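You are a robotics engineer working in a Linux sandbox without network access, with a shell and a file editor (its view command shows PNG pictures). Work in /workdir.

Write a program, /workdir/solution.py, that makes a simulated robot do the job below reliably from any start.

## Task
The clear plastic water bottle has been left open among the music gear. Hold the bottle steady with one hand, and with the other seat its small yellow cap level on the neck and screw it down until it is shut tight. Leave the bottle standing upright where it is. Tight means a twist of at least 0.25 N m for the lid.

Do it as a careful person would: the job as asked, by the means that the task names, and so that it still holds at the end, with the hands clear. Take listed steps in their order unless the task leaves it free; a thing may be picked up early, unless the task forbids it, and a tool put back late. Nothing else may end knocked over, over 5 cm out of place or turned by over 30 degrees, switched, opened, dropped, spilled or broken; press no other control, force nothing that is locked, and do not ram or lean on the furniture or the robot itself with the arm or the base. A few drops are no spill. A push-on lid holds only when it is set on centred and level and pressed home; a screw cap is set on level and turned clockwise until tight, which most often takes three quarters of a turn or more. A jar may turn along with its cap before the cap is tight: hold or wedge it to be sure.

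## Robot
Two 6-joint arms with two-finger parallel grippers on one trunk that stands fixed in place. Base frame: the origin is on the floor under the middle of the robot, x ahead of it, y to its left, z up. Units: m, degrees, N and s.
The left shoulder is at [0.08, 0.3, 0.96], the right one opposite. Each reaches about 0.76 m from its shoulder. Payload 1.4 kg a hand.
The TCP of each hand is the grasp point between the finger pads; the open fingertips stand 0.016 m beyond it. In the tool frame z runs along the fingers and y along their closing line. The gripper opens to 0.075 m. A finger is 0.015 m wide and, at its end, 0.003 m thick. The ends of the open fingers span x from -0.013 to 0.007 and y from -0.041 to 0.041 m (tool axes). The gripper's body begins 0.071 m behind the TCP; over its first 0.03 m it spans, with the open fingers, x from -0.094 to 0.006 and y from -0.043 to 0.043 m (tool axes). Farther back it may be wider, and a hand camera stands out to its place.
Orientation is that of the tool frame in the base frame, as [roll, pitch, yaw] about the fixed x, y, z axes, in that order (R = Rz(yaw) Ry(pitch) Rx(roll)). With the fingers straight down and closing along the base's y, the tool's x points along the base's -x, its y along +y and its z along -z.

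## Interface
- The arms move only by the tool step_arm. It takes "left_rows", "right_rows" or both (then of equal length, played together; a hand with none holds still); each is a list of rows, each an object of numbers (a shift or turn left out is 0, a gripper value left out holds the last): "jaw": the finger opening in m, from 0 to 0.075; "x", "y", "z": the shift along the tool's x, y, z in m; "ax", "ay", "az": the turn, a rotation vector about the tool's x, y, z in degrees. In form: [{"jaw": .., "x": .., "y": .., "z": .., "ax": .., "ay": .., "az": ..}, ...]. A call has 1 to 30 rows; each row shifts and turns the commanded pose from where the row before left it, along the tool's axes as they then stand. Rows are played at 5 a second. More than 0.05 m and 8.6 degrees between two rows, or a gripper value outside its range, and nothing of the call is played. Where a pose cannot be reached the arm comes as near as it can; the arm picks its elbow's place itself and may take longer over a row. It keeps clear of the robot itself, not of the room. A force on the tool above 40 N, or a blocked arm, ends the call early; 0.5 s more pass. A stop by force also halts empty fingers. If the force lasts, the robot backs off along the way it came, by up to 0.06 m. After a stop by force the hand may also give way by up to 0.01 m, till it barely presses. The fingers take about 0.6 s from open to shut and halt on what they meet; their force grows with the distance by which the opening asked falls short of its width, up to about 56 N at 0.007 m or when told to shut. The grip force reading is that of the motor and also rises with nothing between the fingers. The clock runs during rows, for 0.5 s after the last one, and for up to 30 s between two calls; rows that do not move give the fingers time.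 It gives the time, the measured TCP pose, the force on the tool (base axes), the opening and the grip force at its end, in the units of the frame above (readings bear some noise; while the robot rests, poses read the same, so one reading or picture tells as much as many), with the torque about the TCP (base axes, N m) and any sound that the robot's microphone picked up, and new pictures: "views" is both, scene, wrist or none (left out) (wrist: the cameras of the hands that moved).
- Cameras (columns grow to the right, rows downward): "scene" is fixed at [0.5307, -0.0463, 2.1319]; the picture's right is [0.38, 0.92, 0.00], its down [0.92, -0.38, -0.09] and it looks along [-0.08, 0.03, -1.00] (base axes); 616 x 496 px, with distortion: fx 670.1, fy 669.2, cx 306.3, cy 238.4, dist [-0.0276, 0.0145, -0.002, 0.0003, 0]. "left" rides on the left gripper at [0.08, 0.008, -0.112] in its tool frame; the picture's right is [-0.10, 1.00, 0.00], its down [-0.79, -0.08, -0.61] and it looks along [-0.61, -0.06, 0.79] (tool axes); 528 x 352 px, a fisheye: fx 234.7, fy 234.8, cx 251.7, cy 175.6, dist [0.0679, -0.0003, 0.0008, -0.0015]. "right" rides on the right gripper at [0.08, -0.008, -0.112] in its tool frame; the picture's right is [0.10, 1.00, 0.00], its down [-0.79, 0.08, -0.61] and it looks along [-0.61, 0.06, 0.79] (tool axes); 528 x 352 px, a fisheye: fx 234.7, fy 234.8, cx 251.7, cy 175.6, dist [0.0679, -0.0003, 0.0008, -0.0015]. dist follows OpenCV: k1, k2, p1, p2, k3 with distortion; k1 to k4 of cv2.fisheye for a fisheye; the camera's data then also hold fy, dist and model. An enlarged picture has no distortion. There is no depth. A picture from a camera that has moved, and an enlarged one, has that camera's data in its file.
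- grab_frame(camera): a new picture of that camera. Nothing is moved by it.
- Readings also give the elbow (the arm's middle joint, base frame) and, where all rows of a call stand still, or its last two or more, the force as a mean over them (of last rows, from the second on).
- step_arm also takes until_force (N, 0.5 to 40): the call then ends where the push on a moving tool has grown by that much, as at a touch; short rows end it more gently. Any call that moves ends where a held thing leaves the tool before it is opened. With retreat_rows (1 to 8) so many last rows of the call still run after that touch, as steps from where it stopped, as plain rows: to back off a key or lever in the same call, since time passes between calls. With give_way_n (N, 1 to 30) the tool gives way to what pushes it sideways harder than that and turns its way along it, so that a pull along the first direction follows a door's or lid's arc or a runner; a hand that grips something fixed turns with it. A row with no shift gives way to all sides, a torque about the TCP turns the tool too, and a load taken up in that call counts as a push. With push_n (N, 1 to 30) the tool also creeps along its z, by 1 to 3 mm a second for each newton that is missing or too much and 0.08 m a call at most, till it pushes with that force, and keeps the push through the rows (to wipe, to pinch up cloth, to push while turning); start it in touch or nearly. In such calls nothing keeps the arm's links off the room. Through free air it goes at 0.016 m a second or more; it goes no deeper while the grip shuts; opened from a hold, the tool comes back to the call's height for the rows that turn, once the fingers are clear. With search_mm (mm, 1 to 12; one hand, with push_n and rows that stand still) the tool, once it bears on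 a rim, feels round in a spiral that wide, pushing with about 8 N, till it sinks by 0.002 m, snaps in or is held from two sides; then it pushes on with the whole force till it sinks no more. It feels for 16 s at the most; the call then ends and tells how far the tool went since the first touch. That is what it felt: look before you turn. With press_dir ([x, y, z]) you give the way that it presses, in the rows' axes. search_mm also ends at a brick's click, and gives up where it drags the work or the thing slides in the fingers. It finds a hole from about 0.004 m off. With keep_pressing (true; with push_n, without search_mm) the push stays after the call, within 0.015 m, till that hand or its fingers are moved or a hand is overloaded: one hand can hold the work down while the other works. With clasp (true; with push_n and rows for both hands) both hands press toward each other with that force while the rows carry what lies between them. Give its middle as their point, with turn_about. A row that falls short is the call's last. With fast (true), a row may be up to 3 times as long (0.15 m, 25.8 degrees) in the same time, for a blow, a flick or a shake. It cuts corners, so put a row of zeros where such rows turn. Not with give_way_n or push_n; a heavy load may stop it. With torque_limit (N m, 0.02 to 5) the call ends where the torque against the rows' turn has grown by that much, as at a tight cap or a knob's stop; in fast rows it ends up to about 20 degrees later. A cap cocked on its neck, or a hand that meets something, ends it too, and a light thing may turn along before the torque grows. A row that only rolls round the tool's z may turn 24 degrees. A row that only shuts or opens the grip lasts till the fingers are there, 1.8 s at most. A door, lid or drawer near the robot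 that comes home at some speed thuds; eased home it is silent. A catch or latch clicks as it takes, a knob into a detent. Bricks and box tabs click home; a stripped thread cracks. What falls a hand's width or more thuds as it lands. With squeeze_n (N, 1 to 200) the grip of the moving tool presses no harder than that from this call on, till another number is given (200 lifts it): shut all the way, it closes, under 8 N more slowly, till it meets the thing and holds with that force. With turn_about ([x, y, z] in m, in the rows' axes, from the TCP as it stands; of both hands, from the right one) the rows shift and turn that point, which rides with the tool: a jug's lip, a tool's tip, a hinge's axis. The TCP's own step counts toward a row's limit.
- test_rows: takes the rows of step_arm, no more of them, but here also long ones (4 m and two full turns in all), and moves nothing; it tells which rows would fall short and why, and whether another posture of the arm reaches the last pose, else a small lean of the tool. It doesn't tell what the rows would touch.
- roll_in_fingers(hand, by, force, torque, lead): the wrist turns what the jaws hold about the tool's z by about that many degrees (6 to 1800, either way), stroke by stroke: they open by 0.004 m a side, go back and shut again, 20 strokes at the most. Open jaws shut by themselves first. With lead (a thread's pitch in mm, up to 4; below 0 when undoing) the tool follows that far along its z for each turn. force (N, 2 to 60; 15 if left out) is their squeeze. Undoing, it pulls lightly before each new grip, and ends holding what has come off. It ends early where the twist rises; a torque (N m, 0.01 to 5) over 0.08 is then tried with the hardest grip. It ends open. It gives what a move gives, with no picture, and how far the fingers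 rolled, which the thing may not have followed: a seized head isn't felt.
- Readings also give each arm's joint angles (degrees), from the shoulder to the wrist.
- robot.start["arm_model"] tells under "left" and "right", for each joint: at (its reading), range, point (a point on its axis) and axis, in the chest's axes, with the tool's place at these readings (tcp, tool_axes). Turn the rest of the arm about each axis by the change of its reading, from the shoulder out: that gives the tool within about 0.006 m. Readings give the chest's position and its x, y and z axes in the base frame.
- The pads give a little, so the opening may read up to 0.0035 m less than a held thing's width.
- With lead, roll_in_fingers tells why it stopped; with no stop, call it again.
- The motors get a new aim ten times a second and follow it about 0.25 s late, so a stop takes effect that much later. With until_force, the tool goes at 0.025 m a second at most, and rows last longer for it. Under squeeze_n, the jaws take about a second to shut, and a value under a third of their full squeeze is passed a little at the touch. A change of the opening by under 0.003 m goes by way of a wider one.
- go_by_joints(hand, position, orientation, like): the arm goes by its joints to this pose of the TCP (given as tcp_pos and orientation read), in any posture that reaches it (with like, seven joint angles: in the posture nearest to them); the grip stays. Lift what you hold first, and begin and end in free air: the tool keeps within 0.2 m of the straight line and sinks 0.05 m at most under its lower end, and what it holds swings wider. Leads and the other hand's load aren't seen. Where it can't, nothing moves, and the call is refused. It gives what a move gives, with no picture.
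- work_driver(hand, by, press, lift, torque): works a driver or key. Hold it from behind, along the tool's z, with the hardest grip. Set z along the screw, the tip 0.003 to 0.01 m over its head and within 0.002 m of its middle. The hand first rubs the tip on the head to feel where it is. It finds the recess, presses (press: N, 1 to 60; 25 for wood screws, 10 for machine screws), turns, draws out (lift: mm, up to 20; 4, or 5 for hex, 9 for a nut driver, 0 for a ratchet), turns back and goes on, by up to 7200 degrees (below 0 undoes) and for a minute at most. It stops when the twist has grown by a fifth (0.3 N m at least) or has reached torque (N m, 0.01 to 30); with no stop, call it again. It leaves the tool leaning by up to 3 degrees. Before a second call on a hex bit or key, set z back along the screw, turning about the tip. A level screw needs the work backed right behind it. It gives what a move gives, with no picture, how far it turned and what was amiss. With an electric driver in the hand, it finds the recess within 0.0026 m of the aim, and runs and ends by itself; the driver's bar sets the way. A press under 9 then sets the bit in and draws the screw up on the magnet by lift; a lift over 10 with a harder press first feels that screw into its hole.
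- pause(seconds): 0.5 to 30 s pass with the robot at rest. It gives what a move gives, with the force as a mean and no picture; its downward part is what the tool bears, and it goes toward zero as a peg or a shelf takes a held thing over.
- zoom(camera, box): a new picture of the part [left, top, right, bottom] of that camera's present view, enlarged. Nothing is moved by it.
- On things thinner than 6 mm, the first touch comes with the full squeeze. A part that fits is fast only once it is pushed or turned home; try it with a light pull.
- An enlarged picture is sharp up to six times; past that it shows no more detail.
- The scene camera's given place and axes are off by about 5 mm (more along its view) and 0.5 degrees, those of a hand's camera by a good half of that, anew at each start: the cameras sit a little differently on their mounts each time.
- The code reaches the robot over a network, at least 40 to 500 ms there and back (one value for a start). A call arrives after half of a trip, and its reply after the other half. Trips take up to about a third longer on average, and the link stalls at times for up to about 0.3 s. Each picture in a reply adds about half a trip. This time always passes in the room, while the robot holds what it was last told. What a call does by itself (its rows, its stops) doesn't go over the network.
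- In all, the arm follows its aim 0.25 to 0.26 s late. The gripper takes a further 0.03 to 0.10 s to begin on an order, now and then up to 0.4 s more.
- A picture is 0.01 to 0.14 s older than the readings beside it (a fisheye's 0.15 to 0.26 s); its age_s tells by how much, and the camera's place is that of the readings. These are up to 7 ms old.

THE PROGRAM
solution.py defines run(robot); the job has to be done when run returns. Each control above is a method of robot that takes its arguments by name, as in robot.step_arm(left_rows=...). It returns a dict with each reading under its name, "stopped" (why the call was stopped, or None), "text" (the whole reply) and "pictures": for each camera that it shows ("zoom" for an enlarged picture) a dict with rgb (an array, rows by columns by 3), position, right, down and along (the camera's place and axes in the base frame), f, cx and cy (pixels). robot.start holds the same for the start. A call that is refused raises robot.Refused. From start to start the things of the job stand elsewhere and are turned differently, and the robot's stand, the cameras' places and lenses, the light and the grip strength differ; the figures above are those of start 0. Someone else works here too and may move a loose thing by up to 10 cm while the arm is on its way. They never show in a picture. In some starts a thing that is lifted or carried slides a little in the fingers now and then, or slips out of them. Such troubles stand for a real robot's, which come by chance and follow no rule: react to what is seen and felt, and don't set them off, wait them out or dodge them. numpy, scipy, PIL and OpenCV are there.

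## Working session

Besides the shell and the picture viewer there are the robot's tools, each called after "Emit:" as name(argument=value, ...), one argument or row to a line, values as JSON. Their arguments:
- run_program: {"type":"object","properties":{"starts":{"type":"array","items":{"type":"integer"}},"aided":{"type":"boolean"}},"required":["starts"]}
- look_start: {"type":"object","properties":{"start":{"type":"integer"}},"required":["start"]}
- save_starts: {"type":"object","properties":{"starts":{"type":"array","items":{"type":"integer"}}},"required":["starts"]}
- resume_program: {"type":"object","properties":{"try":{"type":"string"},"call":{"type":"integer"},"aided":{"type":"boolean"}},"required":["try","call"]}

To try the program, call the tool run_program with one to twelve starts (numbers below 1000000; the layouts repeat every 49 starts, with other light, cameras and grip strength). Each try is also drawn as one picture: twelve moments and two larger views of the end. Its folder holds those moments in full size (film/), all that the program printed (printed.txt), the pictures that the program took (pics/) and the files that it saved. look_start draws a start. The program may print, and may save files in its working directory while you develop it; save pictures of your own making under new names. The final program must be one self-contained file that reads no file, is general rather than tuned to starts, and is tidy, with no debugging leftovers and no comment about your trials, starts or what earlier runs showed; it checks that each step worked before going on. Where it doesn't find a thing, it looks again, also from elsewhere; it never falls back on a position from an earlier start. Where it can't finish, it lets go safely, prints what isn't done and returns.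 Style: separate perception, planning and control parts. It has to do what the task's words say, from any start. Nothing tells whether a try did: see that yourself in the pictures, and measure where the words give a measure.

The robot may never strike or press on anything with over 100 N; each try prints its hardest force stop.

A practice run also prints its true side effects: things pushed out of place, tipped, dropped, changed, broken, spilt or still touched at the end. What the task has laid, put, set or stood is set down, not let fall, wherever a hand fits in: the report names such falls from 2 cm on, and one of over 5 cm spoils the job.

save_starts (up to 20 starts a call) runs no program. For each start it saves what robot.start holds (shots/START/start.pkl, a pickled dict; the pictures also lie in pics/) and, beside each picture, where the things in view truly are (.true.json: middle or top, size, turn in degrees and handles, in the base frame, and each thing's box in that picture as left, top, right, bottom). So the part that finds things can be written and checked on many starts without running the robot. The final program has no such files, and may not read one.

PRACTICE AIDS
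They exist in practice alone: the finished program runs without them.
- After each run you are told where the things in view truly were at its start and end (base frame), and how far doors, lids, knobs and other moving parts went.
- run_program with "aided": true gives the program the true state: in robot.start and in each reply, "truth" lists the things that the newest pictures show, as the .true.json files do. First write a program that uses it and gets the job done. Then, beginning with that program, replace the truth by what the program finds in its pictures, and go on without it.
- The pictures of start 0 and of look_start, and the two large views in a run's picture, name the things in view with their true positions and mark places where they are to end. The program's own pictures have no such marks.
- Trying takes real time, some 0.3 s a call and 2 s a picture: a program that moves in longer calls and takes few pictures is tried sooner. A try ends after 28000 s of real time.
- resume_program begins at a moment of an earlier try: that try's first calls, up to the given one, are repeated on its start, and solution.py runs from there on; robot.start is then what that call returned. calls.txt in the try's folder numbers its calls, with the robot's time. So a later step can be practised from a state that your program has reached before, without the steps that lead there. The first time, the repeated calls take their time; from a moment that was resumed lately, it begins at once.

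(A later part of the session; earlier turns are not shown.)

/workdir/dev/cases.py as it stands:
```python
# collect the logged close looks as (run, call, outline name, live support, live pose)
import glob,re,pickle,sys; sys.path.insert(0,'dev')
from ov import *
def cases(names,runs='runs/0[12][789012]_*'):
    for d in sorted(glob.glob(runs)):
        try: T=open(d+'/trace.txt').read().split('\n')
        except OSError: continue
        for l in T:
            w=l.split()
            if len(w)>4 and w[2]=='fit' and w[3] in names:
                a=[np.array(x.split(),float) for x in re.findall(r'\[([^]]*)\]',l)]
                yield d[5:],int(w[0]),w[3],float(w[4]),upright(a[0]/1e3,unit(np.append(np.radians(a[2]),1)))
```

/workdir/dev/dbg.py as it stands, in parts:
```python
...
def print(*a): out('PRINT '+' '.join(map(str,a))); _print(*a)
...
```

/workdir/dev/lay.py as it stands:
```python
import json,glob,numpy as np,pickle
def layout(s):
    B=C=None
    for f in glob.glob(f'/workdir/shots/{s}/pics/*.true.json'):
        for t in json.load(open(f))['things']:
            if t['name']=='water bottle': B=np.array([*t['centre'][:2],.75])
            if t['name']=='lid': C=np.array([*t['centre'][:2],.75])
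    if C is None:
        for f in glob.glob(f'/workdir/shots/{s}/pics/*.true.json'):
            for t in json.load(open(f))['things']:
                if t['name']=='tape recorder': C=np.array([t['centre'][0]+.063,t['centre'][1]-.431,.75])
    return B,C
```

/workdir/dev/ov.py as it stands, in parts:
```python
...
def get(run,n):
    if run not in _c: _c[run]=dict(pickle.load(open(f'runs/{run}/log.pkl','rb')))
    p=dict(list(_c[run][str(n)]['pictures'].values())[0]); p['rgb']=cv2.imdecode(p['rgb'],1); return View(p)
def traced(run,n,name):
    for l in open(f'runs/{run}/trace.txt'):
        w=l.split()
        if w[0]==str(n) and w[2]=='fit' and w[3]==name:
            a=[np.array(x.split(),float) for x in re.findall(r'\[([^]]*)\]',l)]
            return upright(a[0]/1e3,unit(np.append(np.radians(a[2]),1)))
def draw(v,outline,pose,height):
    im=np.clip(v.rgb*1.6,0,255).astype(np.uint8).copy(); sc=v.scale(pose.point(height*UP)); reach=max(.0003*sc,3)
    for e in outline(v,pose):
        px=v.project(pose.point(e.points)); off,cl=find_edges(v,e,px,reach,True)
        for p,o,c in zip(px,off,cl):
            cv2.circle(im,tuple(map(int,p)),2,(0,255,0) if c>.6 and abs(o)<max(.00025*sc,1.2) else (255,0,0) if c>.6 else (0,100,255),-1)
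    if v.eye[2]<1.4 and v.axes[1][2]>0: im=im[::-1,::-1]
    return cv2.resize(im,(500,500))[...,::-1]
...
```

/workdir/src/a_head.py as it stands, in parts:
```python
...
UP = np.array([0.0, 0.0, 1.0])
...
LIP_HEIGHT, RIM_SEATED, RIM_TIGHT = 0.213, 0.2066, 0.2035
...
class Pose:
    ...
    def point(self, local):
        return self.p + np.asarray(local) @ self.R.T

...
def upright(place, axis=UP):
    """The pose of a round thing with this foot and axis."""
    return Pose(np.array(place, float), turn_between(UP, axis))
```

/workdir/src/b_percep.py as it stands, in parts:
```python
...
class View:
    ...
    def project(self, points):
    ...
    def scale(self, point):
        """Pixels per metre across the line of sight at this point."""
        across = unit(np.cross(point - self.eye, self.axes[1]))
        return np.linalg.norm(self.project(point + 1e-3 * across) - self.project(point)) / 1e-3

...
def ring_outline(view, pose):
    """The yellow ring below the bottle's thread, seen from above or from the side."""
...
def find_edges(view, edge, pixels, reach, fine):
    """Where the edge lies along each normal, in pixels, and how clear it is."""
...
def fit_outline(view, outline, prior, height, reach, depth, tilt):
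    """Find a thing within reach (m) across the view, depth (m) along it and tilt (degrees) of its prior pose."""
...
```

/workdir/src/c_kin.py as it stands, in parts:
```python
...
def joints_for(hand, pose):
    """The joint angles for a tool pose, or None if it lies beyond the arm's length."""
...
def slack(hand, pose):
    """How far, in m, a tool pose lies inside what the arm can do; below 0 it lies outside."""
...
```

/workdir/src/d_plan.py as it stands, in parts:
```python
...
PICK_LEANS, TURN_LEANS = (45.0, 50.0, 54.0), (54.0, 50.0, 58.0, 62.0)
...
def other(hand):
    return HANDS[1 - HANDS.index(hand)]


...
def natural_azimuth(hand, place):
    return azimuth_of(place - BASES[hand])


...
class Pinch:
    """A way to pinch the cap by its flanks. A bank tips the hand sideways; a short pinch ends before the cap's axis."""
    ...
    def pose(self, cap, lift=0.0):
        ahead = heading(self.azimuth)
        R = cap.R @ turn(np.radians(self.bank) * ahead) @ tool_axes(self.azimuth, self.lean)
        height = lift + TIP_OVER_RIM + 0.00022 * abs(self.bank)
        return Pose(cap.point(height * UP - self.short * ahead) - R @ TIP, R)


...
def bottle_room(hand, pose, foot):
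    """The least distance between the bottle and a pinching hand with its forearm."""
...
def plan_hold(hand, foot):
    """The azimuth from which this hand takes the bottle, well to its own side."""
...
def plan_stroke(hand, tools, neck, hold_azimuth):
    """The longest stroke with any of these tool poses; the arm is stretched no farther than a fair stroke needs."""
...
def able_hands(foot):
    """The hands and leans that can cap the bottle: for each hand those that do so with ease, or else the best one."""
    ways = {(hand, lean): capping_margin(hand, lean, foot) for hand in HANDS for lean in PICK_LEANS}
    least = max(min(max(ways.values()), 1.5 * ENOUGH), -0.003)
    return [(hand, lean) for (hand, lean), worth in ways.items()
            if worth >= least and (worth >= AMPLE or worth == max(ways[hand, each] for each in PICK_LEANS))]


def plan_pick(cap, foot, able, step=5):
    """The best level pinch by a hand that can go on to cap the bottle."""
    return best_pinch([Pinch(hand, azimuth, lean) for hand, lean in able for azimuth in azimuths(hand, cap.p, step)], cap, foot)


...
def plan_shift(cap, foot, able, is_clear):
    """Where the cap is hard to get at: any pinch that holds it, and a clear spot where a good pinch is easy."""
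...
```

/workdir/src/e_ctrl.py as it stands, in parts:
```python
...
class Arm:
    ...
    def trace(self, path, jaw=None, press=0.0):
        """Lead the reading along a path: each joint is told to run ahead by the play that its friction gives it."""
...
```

```bash
cd /workdir && awk '{printf "%s:%s ", $1, substr($4,1,4)}' runs/024_start29/calls.txt | cut -c1-2600; echo; ls runs/024_start29/pics/*zoom.png | xargs -n1 basename | cut -c1-3 | tr '\n' ' '; cat runs/024_start29/pics/$(ls runs/024_start29/pics | grep zoom.json | sed -n 20p); grep -v '  turn' runs/025_start29/trace.txt | cut -c1-220 | sed -n 20,60p
```

```text
1:step 2:step 3:zoom 4:step 5:step 6:step 7:zoom 8:step 9:zoom 10:zoom 11:zoom 12:zoom 13:zoom 14:zoom 15:step 16:zoom 17:step 18:zoom 19:zoom 20:step 21:zoom 22:step 23:step 24:step 25:step 26:step 27:step 28:step 29:step 30:zoom 31:step 32:zoom 33:step 34:zoom 35:step 36:step 37:step 38:step 39:step 40:zoom 41:zoom 42:step 43:zoom 44:zoom 45:step 46:step 47:zoom 48:zoom 49:step 50:zoom 51:zoom 52:step 53:zoom 54:zoom 55:step 56:zoom 57:zoom 58:step 59:step 60:step 61:zoom 62:zoom 63:step 64:zoom 65:zoom 66:step 67:zoom 68:zoom 69:step 70:zoom 71:zoom 72:step 73:step 74:zoom 75:zoom 76:step 77:zoom 78:zoom 79:step 80:zoom 81:zoom 82:step 83:zoom 84:zoom 85:step 86:step 87:step 88:step 89:zoom 90:zoom 91:step 92:zoom 93:zoom 94:step 95:zoom 96:zoom 97:step 98:zoom 99:zoom 100:step 101:step 102:step 103:step 104:zoom 105:zoom 106:step 107:step 108:step 109:step 110:zoom 111:zoom 112:step 113:zoom 114:zoom 115:step 116:zoom 117:zoom 118:step 119:zoom 120:zoom 121:step 122:zoom 123:zoom 124:step 125:step 126:step 127:zoom 128:zoom 129:step 130:zoom 131:zoom 132:step 133:zoom 134:zoom 135:step 136:step 137:step 138:step 139:step 140:step 141:step 142:step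 143:grab 144:grab 145:grab 146:step 147:step 148:step 149:step 150:step 151:step 152:step 153:step 154:step 155:step 156:step 157:step 158:step 159:step 160:zoom 161:zoom 162:zoom 163:zoom 164:zoom 165:zoom 166:step 167:zoom 168:step 169:zoom 170:zoom 171:step 172:zoom 173:step 174:step 175:step 176:step 177:step 178:step 179:step 180:step 181:step 182:step 183:step 184:zoom 185:step 186:zoom 187:step 188:zoom 189:step 190:step 191:step 192:step 193:step 194:step 195:step 196:zoom 197:zoom 198:step 199:step 200:step 201:step 202:zoom 203:zoom 204:step 205:step 206:step 207:zoom 208:zoom 209:step 210:zoom 211:zoom 212:step 213:zoom 214:zoom 215:step 216:zoom 217:zoom 218:step 219:zoom 220:zoom 221:step 222:zoom 223:zoom 224:step 225:step 226:step 227:step 228:zoom 229:zoom 230:step 231:zoom 232:zoom 233:step 234:zoom 235:zoom 236:step 237:zoom 238:zoom 239:step 240:step 241:step 242:step 243:step 244:step 245:step 246:step 247:step 248:step 249:step 250:zoom 251:zoom 252:step 253:zoom 254:zoom 255:step 256:step 257:step 258:step 259:step 260:step 261:step 262:step 263:step 264:step 265:step 266:step 267:step 268:step 269:zoom 270:zoom 271:step 272:zoom 273:zoom 274:step 275:step 276:step 277:step 278:step 279:step 280:step 281:step 282:step 283:step 284:step 285:step 286:step 287:step 288:zoom 289:zoom 290:step 291:zoom 292:zoom 293:step 294:step 295:step 296:step 297:step 298:step 299:step 300:step 301:step

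003 008 011 012 013 014 015 016 019 021 022 025 036 039 041 049 050 052 053 057 058 060 061 064 065 067 068 073 074 076 077 080 081 083 084 088 089 091 092 094 096 098 099 105 106 108 109 112 113 115 116 122 123 129 130 132 133 135 136 139 140 142 143 147 149 151 152 154 155 185 186 187 188 189 190 193 195 196 198 212 214 217 225 226 232 233 237 238 240 241 244 245 247 248 250 251 253 254 260 261 263 264 266 267 269 270 283 284 286 287 304 305 307 308 324 325 327 328 345 346 349 350 358 359 372 {"position": [0.2832, -0.0203, 0.9881], "right": [0.1911, 0.9799, 0.0571], "down": [-0.1077, -0.0369, 0.9935], "along": [0.9757, -0.1961, 0.0986], "f": 1266.1, "cx": 276.9, "cy": 661.0, "age_s": 0.209} 31  45.1 run-up    r p[396.5 -96.1 848.7] e[-1.6 -4.4 1.3] miss[1.2 -2.9 -0.3] 0.2 F[-1 -1 4] T[-0.03 0.05 0.05] g75.0 el134
 32  45.1 fit bottle_outline 0.702 [414.5 -48.4 749.7] [3.2 -16.0 -2.3] [2.9 -0.6]
 33  48.6 run-up    r p[407.1 -90.5 852.6] e[-2.6 -2.5 -3.9] miss[2.3 -0.6 2.8] 0.5 F[-1 0 -3] T[0.05 0.04 0.02] g75.0 el131
 34  48.6 fit bottle_outline 0.703 [415.8 -47.6 750.4] [1.4 0.8 0.8] [2.7 -0.8]
 38  54.3 at bottle r p[421.3 -47.1 850.8] e[0.3 -1.3 -3.6] miss[-0.0 0.0 0.5] 0.1 F[2 1 -3] T[0.01 0.02 0.02] g75.0 el125
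 39  55.7 holding   r p[421.0 -46.9 851.3] e[0.0 -1.1 -3.1]  F[1 -0 -1] T[-0.08 0.02 -0.06] g58.7 el125
 39  55.7 stroke 70.000 az -9 lean 54 slack 114
 42  59.1 fit ring_outline 0.888 [429.6 -53.5 760.3] [-4.9 0.1 -0.6] [-0.8 0.8]
 43  59.1 fit held_cap_outline 0.931 [416.7 -50.9 1007.7] [0.3 0.3 -0.1] [-2.8 0.6]
 43  59.1 neck [-9.3 -0.8 247.5] [-2.0 -0.2] h [10.9 -0.1 16.5] | w[429 -43 857] y175 t0 l[418 -44 1005] y-18 t1
 43  59.1 stroke 70.000 az -9 lean 54 slack 104
 46  64.7 line up   l p[419.4 -48.7 1003.5] e[0.4 0.9 -10.2] miss[0.1 0.3 -2.3] 0.4 F[-0 0 -3] T[-0.01 -0.03 -0.01] g30.7 el73
 47  64.7 fit ring_outline 0.981 [430.0 -54.3 759.7] [0.4 -0.8 -0.7] [-0.9 1.2]
 48  64.7 fit held_cap_outline 0.922 [426.6 -49.9 985.0] [0.3 0.1 0.0] [-0.6 0.6]
 48  64.7 neck [0.1 -0.1 225.4] [0.3 -0.5] h [10.7 0.0 16.7] | w[429 -43 857] y175 t0 l[427 -43 982] y-17 t1
 51  68.8 line up   l p[418.7 -48.1 996.1] e[-1.0 1.6 -9.1] miss[-0.6 0.5 0.5] 0.2 F[1 -3 -1] T[0.00 0.02 0.04] g30.7 el76
 52  68.8 fit ring_outline 0.919 [431.7 -55.7 759.7] [1.7 -1.4 0.0] [-1.3 1.5]
 53  68.8 fit held_cap_outline 0.919 [426.0 -49.8 977.5] [0.1 -0.3 -0.2] [-0.8 1.1]
 53  68.8 neck [-0.8 0.2 217.9] [0.5 -0.4] h [10.8 -0.3 16.9] | w[429 -43 857] y175 t0 l[427 -43 975] y-18 t1
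 54  71.6 seated    l p[420.2 -48.0 988.5] e[0.2 -0.4 -3.5]  F[2 -4 1] T[0.03 0.04 0.04] g30.7 el79
 55  71.6 fit ring_outline 0.933 [432.7 -53.6 759.5] [1.0 2.1 -0.2] [-1.8 1.3]
 56  71.6 fit held_cap_outline 0.884 [427.4 -49.3 969.7] [-0.4 0.6 -0.3] [-1.4 1.6]
 56  71.6 neck [1.2 -0.5 210.3] [0.4 0.2] h [11.3 0.2 16.7] | w[429 -43 857] y175 t0 l[428 -43 967] y-18 t0
 57  73.8 seated    l p[419.4 -49.2 984.2] e[1.3 -1.2 -2.2]  F[2 -4 1] T[0.10 0.13 -0.05] g30.7 el80
 58  73.8 fit ring_outline 0.931 [430.1 -54.6 759.7] [-2.6 -1.0 0.2] [-1.9 1.2]
 59  73.8 fit held_cap_outline 0.897 [426.4 -50.9 965.7] [-0.4 -0.3 0.3] [-1.1 1.5]
 59  73.8 neck [3.2 -0.8 206.0] [0.8 0.3] h [11.2 -0.2 16.3] | w[429 -43 857] y175 t0 l[429 -43 963] y-18 t0
 71  88.9 fit ring_outline 0.800 [437.5 -59.9 757.6] [5.1 -3.6 0.4] [-2.0 1.9]
 72  88.9 fit held_cap_outline 0.800 [429.9 -52.6 963.5] [-3.6 1.3 -0.0] [-2.2 0.9]
 72  88.9 neck [-0.4 0.6 206.2] [-0.1 -1.0] h [10.7 -0.3 17.3] | w[430 -44 857] y174 t0 l[430 -44 962] y-87 t0
 72  88.9 stroke 70.000 az -8 lean 54 slack 117
 74  92.7 fit ring_outline 0.956 [428.5 -53.7 758.9] [-9.0 6.2 1.3] [-1.1 0.7]
 75  92.7 fit held_cap_outline 0.967 [427.2 -51.6 964.6] [2.8 -1.0 -0.4] [-1.7 1.3]
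 75  92.7 neck [2.5 -0.5 205.8] [-0.6 0.6] h [11.1 1.3 14.3] | w[430 -43 857] y174 t0 l[430 -44 962] y-86 t0
 76  95.0 regrip    l p[416.8 -51.1 982.8] e[0.6 0.6 -4.7] miss[0.5 -1.2 0.5] 0.2 F[0 2 -2] T[-0.04 -0.01 -0.08] g54.7 el78
 89 110.2 fit ring_outline 0.893 [437.0 -59.2 757.1] [4.8 -4.7 0.6] [-1.9 1.3]
 90 110.2 fit held_cap_outline 0.787 [429.7 -53.5 962.4] [-2.9 1.2 -0.4] [-2.2 0.8]
 90 110.2 neck [-0.4 0.8 205.5] [-0.3 -0.5] h [8.7 -0.4 19.4] | w[430 -44 857] y174 t1 l[431 -45 962] y-156 t1
 90 110.2 stroke 70.000 az -8 lean 54 slack 115
 92 113.9 fit ring_outline 0.857 [428.3 -55.3 758.6] [-8.6 3.8 1.6] [-1.0 0.7]
 93 113.9 fit held_cap_outline 0.947 [427.2 -52.8 963.7] [2.7 -1.0 -0.4] [-1.1 1.3]
```

```bash
cd /workdir && cat > dev/pics.py <<'E'
import sys,json,cv2,numpy as np
# pics.py out ncols size rundir n,n,n
out,n,size,run=sys.argv[1],int(sys.argv[2]),int(sys.argv[3]),sys.argv[4]; ims=[]
for t in sys.argv[5].split(','):
    im=cv2.imread(f'runs/{run}/pics/{int(t):03d}_zoom.png'); j=json.load(open(f'runs/{run}/pics/{int(t):03d}_zoom.json'))
    if j['position'][2]<1.4 and j['down'][2]>0: im=im[::-1,::-1]
    im=cv2.resize(np.ascontiguousarray(im),(size,size),interpolation=cv2.INTER_AREA); cv2.putText(im,t,(5,18),0,.5,(0,255,0),1); ims.append(im)
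while len(ims)%n: ims.append(np.zeros_like(ims[0]))
cv2.imwrite(out,np.vstack([np.hstack(ims[i:i+n]) for i in range(0,len(ims),n)]))
E
python3 dev/pics.py /tmp/a.png 4 380 024_start29 57,60,64,67,76,80,83,94,98,115,135,154
```

```text
(no output)
```

View /tmp/a.png

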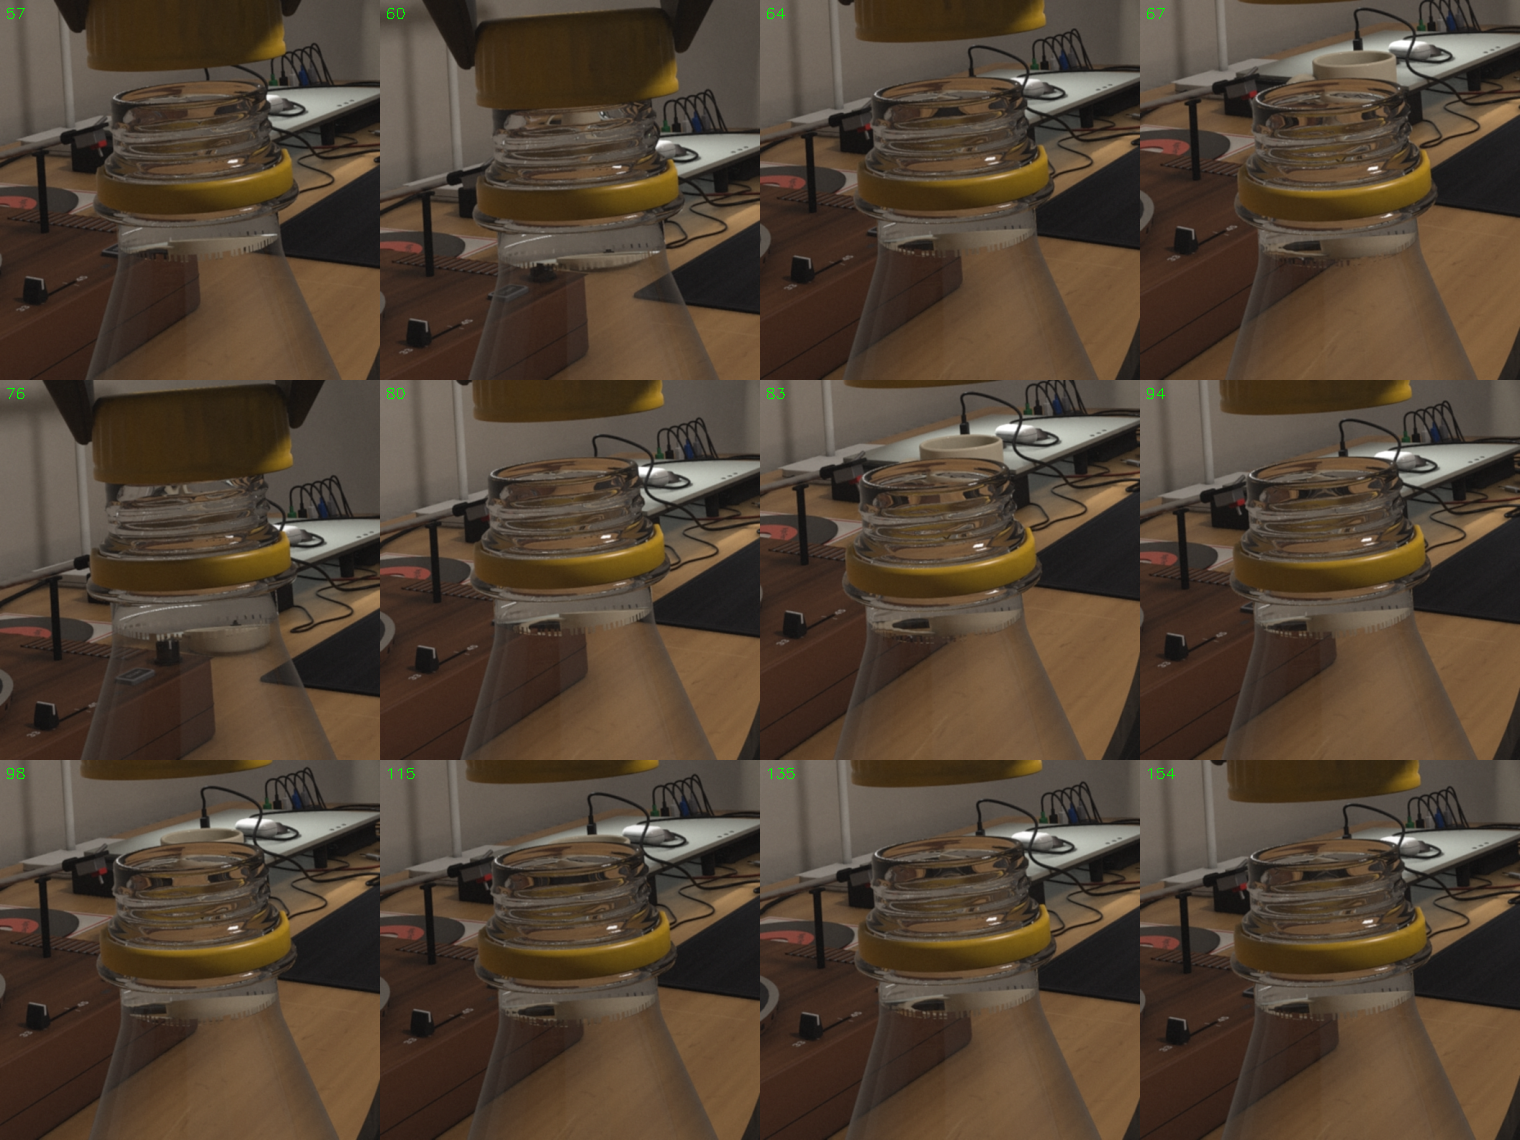

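```bash
cd /workdir && cat > /tmp/q.py <<'E'
import glob,re,numpy as np
for d in sorted(glob.glob('runs/02[235]_*')):
    o=[]
    for l in open(d+'/trace.txt'):
        if ' neck ' in l and 'PRINT' not in l:
            a=np.array(re.findall(r'\[([^]]*)\]',l)[0].split(),float)
            if a[2]<208.5: o.append('%.1f'%np.hypot(*a[:2]))
    print(d[5:],' '.join(o))
E
python3 /tmp/q.py; cat > /tmp/r.py <<'E'
import sys; sys.path.insert(0,'dev')
from ov import *
ims=[]
for n in (47,52,55,58,71,74):
    v=get('025_start29',n); pr=traced('025_start29',n,'ring_outline')
    f=fit_outline(v,ring_outline,pr,.2,.006,.0045,3)
    im=np.clip(v.rgb*1.5,0,255).astype(np.uint8); S=3; im=cv2.resize(im,None,fx=S,fy=S,interpolation=cv2.INTER_CUBIC)
    for e in ring_outline(v,f.pose):
        px=v.project(f.pose.point(e.points)); off,cl=find_edges(v,e,px,4,True)
        for p,o,c,nn in zip(px,off,cl,e.normals):
            cv2.circle(im,tuple(np.round((p+.5)*S-.5).astype(int)),2,(0,255,0),-1); cv2.circle(im,tuple(np.round((p+o*nn+.5)*S-.5).astype(int)),2,(255,0,0) if c>.6 else (0,100,255),-1)
    c=(v.project(f.pose.point(.2*UP))*S).astype(int); print(n,v.scale(f.pose.point(.2*UP)),v.rgb.shape,np.linalg.norm(f.pose.point(.2*UP)-v.eye))
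    ims.append(im[c[1]-150:c[1]+150,c[0]-480:c[0]+480][::-1,::-1,::-1])
cv2.imwrite('/tmp/a.png',np.vstack([np.hstack(ims[i:i+2]) for i in (0,2,4)]))
E
python3 /tmp/r.py
```

```text
022_start10041 0.2 0.4 0.3 0.5 0.2 0.4 1.0 1.3 0.9 1.0
022_start1005 0.5 0.4 0.3 1.1 1.0 0.2 0.6 0.9 0.6 0.3
022_start11017 1.1 0.0 0.7 0.6 0.4 0.9 0.5 1.1 0.3 1.7
022_start12022 1.6 1.1 0.2 0.7 0.8 0.1 0.4 0.8
022_start2006 0.4 0.3 0.3 0.1 0.3
022_start3008 2.1 1.0 2.7 1.3 1.8 0.7 1.8 0.7 1.6 0.9 1.8 2.6
022_start4016 1.0 1.4 0.9 0.7 0.6 0.6 1.6 0.4 0.0 2.5
022_start5024 0.8 1.4 0.1 0.9 0.2 1.0 0.4 1.0
022_start6028 0.4 0.8 0.7 0.4 0.1 0.7 0.1 0.5
022_start7030 0.8 1.0 1.9 1.2 1.3 1.3 0.7 0.1
022_start8033 1.1 2.5 1.2 0.6 3.8 0.0
022_start9039 1.0 1.4 0.4 0.7 1.3 1.0 1.4 1.0
023_start10041 0.5 1.6 0.3 0.6 0.8 1.5 0.4 0.7 0.2 1.7
023_start11017 1.8 0.9 0.5 2.4 0.6 6.5 1.1 2.4 0.0 2.6
023_start2006 1.4 0.4 0.1 0.2 0.3 1.1 0.0 0.2 0.3 1.9
023_start3008 2.6 1.9 1.6 0.6 2.1 2.3 2.1 2.7 2.6 1.5 1.8 2.8
023_start5024 0.7 0.8 0.2 0.8 0.7 1.3 0.4 0.7 0.3 0.4
023_start8033 0.9 0.2 0.1 0.1 0.3 1.0 0.1 0.1 0.1 1.8
025_start29 3.3 0.7 2.5 0.9 2.3 1.1 2.9 0.9 1.4 0.7
025_start30 
47 8622.716195442381 (528, 528, 3) 0.15411924238781863
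52 8828.845226040297 (528, 528, 3) 0.15199041839875502
55 9004.00698421195 (528, 528, 3) 0.14857819502258657
58 9139.359403405599 (528, 528, 3) 0.14576621738460113
71 8857.364748262667 (528, 528, 3) 0.15046249965982275
74 8710.855027848425 (528, 528, 3) 0.1441727244630686
```

View /tmp/a.png

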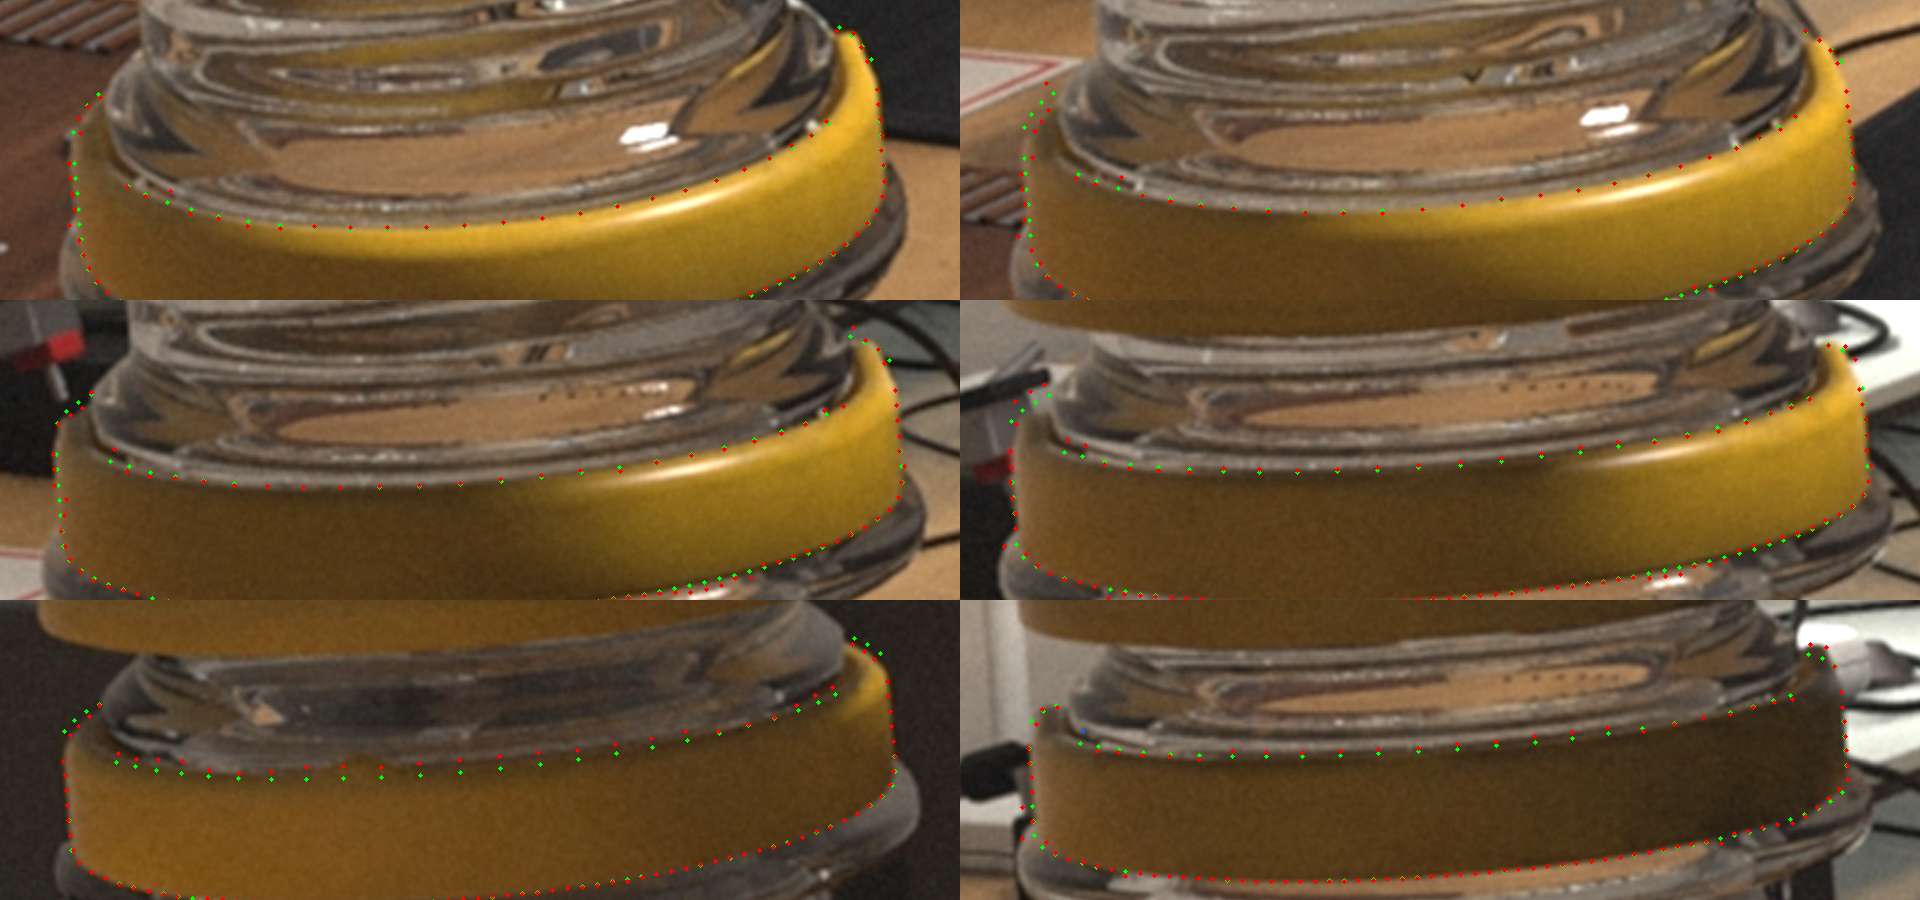

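```bash
cd /workdir && cat > dev/t_m2.py <<'E'
import sys; sys.path.insert(0,'dev')
def say(*a,**k): pass
for f in ('a_head','b_percep','c_kin','d_plan'): exec(open(f'src/{f}.py').read())
from lay import layout
def d(p,cap,foot):
    T=p.pose(cap); j=joints_for(p.hand,T)
    return '%s az%4.0f b%3.0f sl%3.0f room%3.0f el%3.0f'%(p.hand[0],p.azimuth,p.bank,slack(p.hand,T)*1e3,bottle_room(p.hand,T,foot)*1e3,-1 if j is None else j[2])
for s in range(49):
    foot,C=layout(s); cap=upright(C); able=able_hands(foot)
    w,p=plan_pick(cap,foot,able)
    if w<.02:
        q,spot=plan_shift(cap,foot,able,lambda way:True)
        print('%2d'%s,np.round(foot[:2],3),np.round(C[:2],3),'w%3.0f'%(w*1e3),d(p,cap,foot),'| shift',*((d(q,cap,foot),np.round((spot-C)[:2]*1e3),'->',d(plan_pick(upright(spot),foot,able)[1],upright(spot),foot)) if q else [None]))
E
python3 dev/t_m2.py
```

```text
 5 [0.589 0.135] [0.651 0.057] w 11 l az  23 b  0 sl 18 room 12 el 33 | shift r az  21 b 12 sl 30 room 29 el 41 [-25. -25.] -> l az  20 b  0 sl 30 room 29 el 41
 6 [0.532 0.054] [0.686 0.021] w 10 l az -44 b  0 sl 14 room 11 el 29 | shift l az -47 b  0 sl 17 room 17 el 32 [ 0. 35.] -> l az -41 b  0 sl 27 room 31 el 40
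 7 [ 0.561 -0.064] [ 0.651 -0.014] w 18 l az -53 b  0 sl 24 room 19 el 37 | shift l az -43 b-12 sl 29 room 32 el 41 [25. 25.] -> l az -25 b  0 sl 29 room 34 el 41
 8 [0.597 0.065] [0.686 0.021] w-16 l az   6 b  0 sl  1 room-15 el 15 | shift r az  30 b 12 sl 10 room 11 el 26 [-95. -55.] -> l az  13 b  0 sl 29 room 31 el 41
13 [0.494 0.064] [0.686 0.021] w 13 l az -44 b  0 sl 14 room 17 el 29 | shift l az -44 b  0 sl 20 room 19 el 34 [ 0. 35.] -> l az -36 b  0 sl 32 room 29 el 42
16 [0.532 0.054] [0.686 0.021] w 10 l az -44 b  0 sl 14 room 11 el 29 | shift l az -47 b  0 sl 17 room 17 el 32 [ 0. 35.] -> l az -41 b  0 sl 27 room 31 el 40
17 [0.467 0.074] [0.686 0.021] w 13 l az -44 b  0 sl 14 room 17 el 29 | shift l az -32 b-12 sl 23 room 23 el 37 [ 9. 34.] -> l az -31 b  0 sl 26 room 26 el 39
19 [0.611 0.055] [0.686 0.021] w-25 l az   6 b  0 sl  1 room-25 el 15 | shift r az  35 b 12 sl  5 room  3 el 20 [-95. -55.] -> l az  13 b  0 sl 29 room 31 el 41
20 [ 0.582 -0.117] [ 0.651 -0.085] w-13 r az -35 b  0 sl  1 room-12 el 14 | shift l az -41 b-12 sl  3 room  4 el 18 [ 0. 85.] -> r az   2 b  0 sl 31 room 33 el 42
22 [0.509 0.014] [0.615 0.021] w 20 l az -77 b  0 sl 22 room 21 el 36 | shift l az -64 b-12 sl 28 room 30 el 40 [17. 30.] -> l az -48 b  0 sl 69 room 33 el 61
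24 [ 0.59  -0.136] [ 0.651 -0.085] w -8 r az -35 b  0 sl  1 room -7 el 14 | shift l az -31 b-12 sl 12 room 11 el 28 [16. 58.] -> r az  -1 b  0 sl 28 room 29 el 40
27 [0.584 0.044] [ 0.651 -0.014] w 17 r az  61 b  0 sl 21 room 18 el 35 | shift r az  46 b 12 sl 34 room 30 el 43 [-25. -25.] -> r az  50 b  0 sl 70 room 31 el 62
28 [ 0.548 -0.001] [ 0.651 -0.014] w 12 r az  61 b  0 sl 21 room 12 el 35 | shift r az  53 b 12 sl 19 room 19 el 33 [  0. -35.] -> r az  58 b  0 sl 36 room 29 el 45
30 [0.473 0.083] [0.686 0.021] w  8 l az -49 b  0 sl  8 room 14 el 24 | shift r az  15 b 12 sl 17 room 62 el 32 [-17.  30.] -> l az -47 b  0 sl 36 room 30 el 45
32 [0.59  0.129] [0.686 0.021] w 18 l az  -9 b  0 sl 18 room 20 el 33 | shift l az  -7 b  0 sl 23 room 25 el 36 [-34.  -9.] -> l az  -1 b  0 sl 35 room 33 el 44
33 [0.581 0.018] [0.651 0.057] w  6 l az -67 b  0 sl 18 room  7 el 33 | shift l az -55 b-12 sl 24 room 21 el 37 [ 9. 34.] -> l az -54 b  0 sl 42 room 32 el 48
34 [0.479 0.049] [0.686 0.021] w 20 l az -34 b  0 sl 22 room 20 el 36 | shift l az -39 b  0 sl 25 room 29 el 38 [ 9. 34.] -> l az -26 b  0 sl 28 room 34 el 40
39 [0.561 0.109] [0.686 0.021] w  8 l az  -4 b  0 sl 14 room  8 el 29 | shift r az  15 b 12 sl 17 room 53 el 32 [-34.  -9.] -> l az   4 b  0 sl 28 room 26 el 40
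41 [0.545 0.107] [0.686 0.021] w  7 l az   1 b  0 sl  8 room  8 el 24 | shift r az  15 b 12 sl 17 room 62 el 32 [-34.   9.] -> r az  29 b  0 sl 32 room 35 el 42
```

```bash
cd /workdir && for o in cap_outline ring_outline held_cap_outline bottle_outline; do echo $o; grep -H " fit $o" runs/02[35]_*/trace.txt | sed 's/runs.//; s/.trace.txt://' | awk '{print $6, $1, $2}' | sort -n | head -7 | tr '\n' ';'; echo; done; cat > /tmp/r.py <<'E'
import sys; sys.path.insert(0,'dev')
from cases import *
ims=[]
for run,n,name,sup,pose in sorted(cases(['ring_outline'],'runs/023_*'),key=lambda c:c[3])[:6]:
    v=get(run,n); im=draw(v,ring_outline,pose,.2).copy(); cv2.putText(im,f'{run[4:]} {n} {sup}',(5,18),0,.5,(0,255,0),1); ims.append(im)
cv2.imwrite('/tmp/a.png',np.vstack([np.hstack(ims[i:i+3]) for i in (0,3)]))
E
python3 /tmp/r.py
```

```text
cap_outline
[708.0 025_start30130 141.2;[708.0 025_start30155 169.1;[708.0 025_start30158 174.2;[708.1 025_start30105 113.9;[710.1 025_start30108 118.9;[711.5 025_start30133 146.5;0.412 025_start30 83;
ring_outline
[428.7 025_start29111 136.7;[429.8 025_start29130 159.2;[436.6 025_start29142 173.3;[438.0 025_start29108 133.1;[438.4 025_start29127 155.5;[503.9 023_start10041146 208.7;[505.8 023_start10041133 190.7;
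held_cap_outline
[427.4 025_start29131 159.2;[427.9 025_start29112 136.7;[430.6 025_start29109 133.1;[430.7 025_start29143 173.3;[431.2 025_start29128 155.5;[499.4 023_start10041147 208.7;[502.5 023_start10041134 190.7;
bottle_outline
0.702 025_start29 32;0.703 025_start29 34;0.707 023_start5024 40;0.748 023_start2006 35;0.770 023_start5024 38;0.785 023_start11017 62;0.790 023_start2006 33;
```

View /tmp/a.png

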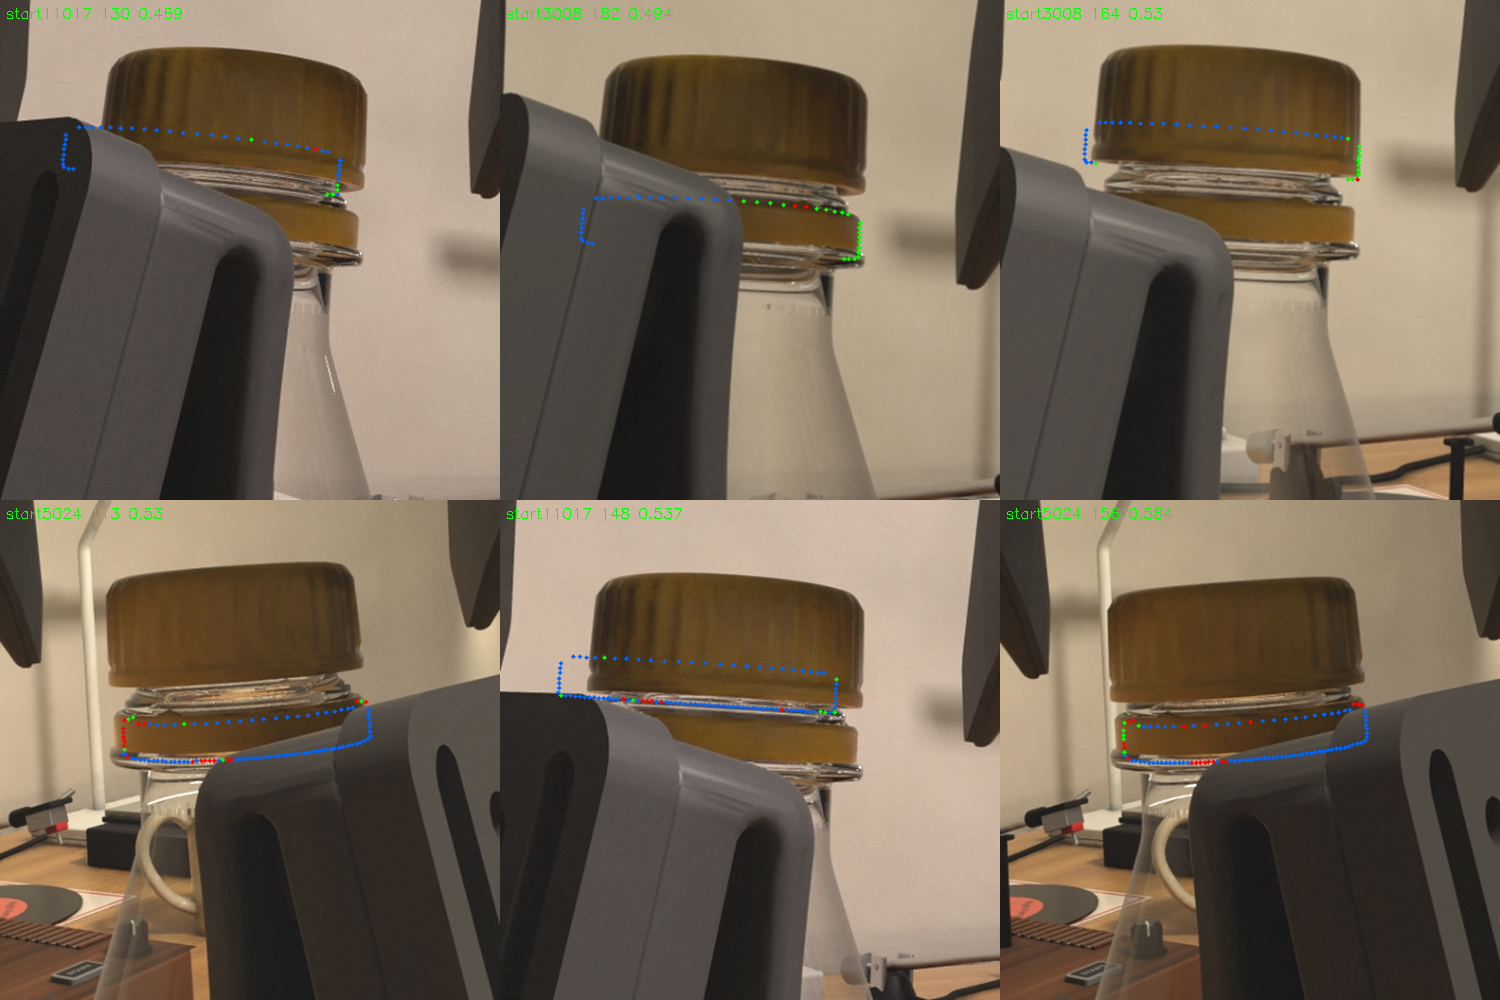

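```bash
cd /workdir && cat > dev/t_m3.py <<'E'
import sys; sys.path.insert(0,'dev')
def say(*a,**k): pass
for f in ('a_head','b_percep','c_kin','d_plan'): exec(open(f'src/{f}.py').read())
from lay import layout
for s in range(49):
    foot,C=layout(s); able=able_hands(foot); o=[]
    for h in sorted({a[0] for a in able}):
        lean=max(l for hh,l in able if hh==h); w,az=plan_hold(other(h),foot); neck=upright(foot)
        r=[]
        for HANDS_APART in (52,61):
            a,T=plan_stroke(h,[Pinch(h,0.,l).pose(neck,RIM_SEATED) for l in TURN_LEANS],neck,az)
            a1,T1=plan_stroke(h,[Pinch(h,0.,lean).pose(neck,LIP_HEIGHT+.005)],neck,az)
            r.append('%2.0f/%2.0f'%(a1,a))
        o.append('%s hold%4.0f(%3.0f) %s'%(h[0],az,az-natural_azimuth(other(h),foot),' '.join(r)))
    print('%2d'%s,np.round(foot[:2],2),*o,sep=' | ')
E
python3 dev/t_m3.py
```

```text
 0 | [ 0.54 -0.  ] | l hold  52( 20) 70/70 70/70 | r hold -52(-20) 70/70 70/70
 1 | [0.49 0.09] | l hold  63( 20) 70/70 70/70 | r hold -56(-30) 70/70 70/70
 2 | [ 0.54 -0.03] | l hold  50( 20) 70/70 70/70 | r hold -55(-20) 70/70 70/70
 3 | [0.51 0.02] | l hold  56( 20) 70/70 70/70 | r hold -52(-20) 70/70 70/70
 4 | [0.52 0.04] | l hold  57( 20) 70/70 70/70 | r hold -49(-20) 70/70 70/70
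 5 | [0.59 0.14] | l hold  59( 20) 70/70 70/70
 6 | [0.53 0.05] | l hold  57( 20) 70/70 70/70 | r hold -48(-20) 70/70 65/70
 7 | [ 0.56 -0.06] | l hold  45( 20) 58/70 50/65 | r hold -56(-20) 70/70 70/70
 8 | [0.6  0.06] | l hold  54( 20) 70/70 60/70
 9 | [ 0.51 -0.06] | l hold  53( 25) 70/70 70/70 | r hold -59(-20) 70/70 70/70
10 | [0.53 0.02] | l hold  55( 20) 70/70 70/70 | r hold -51(-20) 70/70 70/70
11 | [0.53 0.03] | l hold  55( 20) 70/70 70/70 | r hold -50(-20) 70/70 70/70
12 | [0.48 0.16] | l hold  68( 20) 70/70 70/70 | r hold -54(-35) 65/70 65/70
13 | [0.49 0.06] | l hold  60( 20) 70/70 70/70 | r hold -54(-25) 70/70 70/70
14 | [0.45 0.12] | l hold  67( 20) 70/70 70/70 | r hold -60(-35) 70/70 70/70
15 | [0.5  0.03] | l hold  57( 20) 70/70 70/70 | r hold -51(-20) 70/70 70/70
16 | [0.53 0.05] | l hold  57( 20) 70/70 70/70 | r hold -48(-20) 70/70 65/70
17 | [0.47 0.07] | l hold  63( 20) 70/70 70/70 | r hold -59(-30) 70/70 70/70
18 | [0.53 0.1 ] | l hold  60( 20) 70/70 70/70 | r hold -43(-20) 62/70 52/65
19 | [0.61 0.06] | l hold  53( 20) 60/70 52/65
20 | [ 0.58 -0.12] | r hold -59(-20) 70/70 70/70
21 | [0.56 0.02] | l hold  52( 20) 70/70 70/70 | r hold -50(-20) 70/70 62/70
22 | [0.51 0.01] | l hold  55( 20) 70/70 70/70 | r hold -52(-20) 70/70 70/70
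23 | [ 0.47 -0.1 ] | l hold  57( 30) 70/70 70/70 | r hold -64(-20) 70/70 70/70
24 | [ 0.59 -0.14] | r hold -59(-20) 70/70 70/70
25 | [ 0.53 -0.01] | l hold  52( 20) 70/70 70/70 | r hold -53(-20) 70/70 70/70
26 | [ 0.55 -0.04] | l hold  48( 20) 70/70 60/70 | r hold -55(-20) 70/70 70/70
27 | [0.58 0.04] | l hold  53( 20) 70/70 63/70 | r hold -46(-20) 50/68 42/60
28 | [ 0.55 -0.  ] | l hold  51( 20) 70/70 68/70 | r hold -52(-20) 70/70 70/70
29 | [ 0.43 -0.04] | l hold  70( 35) 70/70 70/70 | r hold -68(-25) 70/70 70/70
30 | [0.47 0.08] | l hold  63( 20) 70/70 70/70 | r hold -58(-30) 70/70 70/70
31 | [0.51 0.11] | l hold  63( 20) 70/70 70/70 | r hold -53(-30) 70/70 68/70
32 | [0.59 0.13] | l hold  59( 20) 70/70 68/70
33 | [0.58 0.02] | l hold  51( 20) 70/70 60/70 | r hold -48(-20) 62/70 52/65
34 | [0.48 0.05] | l hold  60( 20) 70/70 70/70 | r hold -56(-25) 70/70 70/70
35 | [0.59 0.06] | l hold  54( 20) 70/70 60/70 | r hold -44(-20) 25/62 25/52
36 | [ 0.56 -0.03] | l hold  48( 20) 65/70 58/70 | r hold -54(-20) 70/70 70/70
37 | [ 0.58 -0.11] | r hold -58(-20) 70/70 70/70
38 | [0.5  0.03] | l hold  56( 20) 70/70 70/70 | r hold -52(-20) 70/70 70/70
39 | [0.56 0.11] | l hold  59( 20) 70/70 70/70
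40 | [ 0.5  -0.05] | l hold  55( 25) 70/70 70/70 | r hold -58(-20) 70/70 70/70
41 | [0.55 0.11] | l hold  60( 20) 70/70 70/70 | r hold -42(-20) 45/68 42/60
42 | [0.43 0.04] | l hold  68( 25) 70/70 70/70 | r hold -65(-30) 70/70 70/70
43 | [ 0.53 -0.06] | l hold  47( 20) 70/70 65/70 | r hold -58(-20) 70/70 70/70
44 | [ 0.46 -0.  ] | l hold  62( 25) 70/70 70/70 | r hold -62(-25) 70/70 70/70
45 | [0.51 0.13] | l hold  64( 20) 70/70 70/70 | r hold -51(-30) 65/70 65/70
46 | [0.53 0.1 ] | l hold  61( 20) 70/70 70/70 | r hold -48(-25) 65/70 60/70
47 | [ 0.42 -0.06] | l hold  69( 35) 70/70 70/70 | r hold -69(-25) 70/70 70/70
48 | [0.56 0.04] | l hold  54( 20) 70/70 70/70 | r hold -48(-20) 65/70 58/70
```

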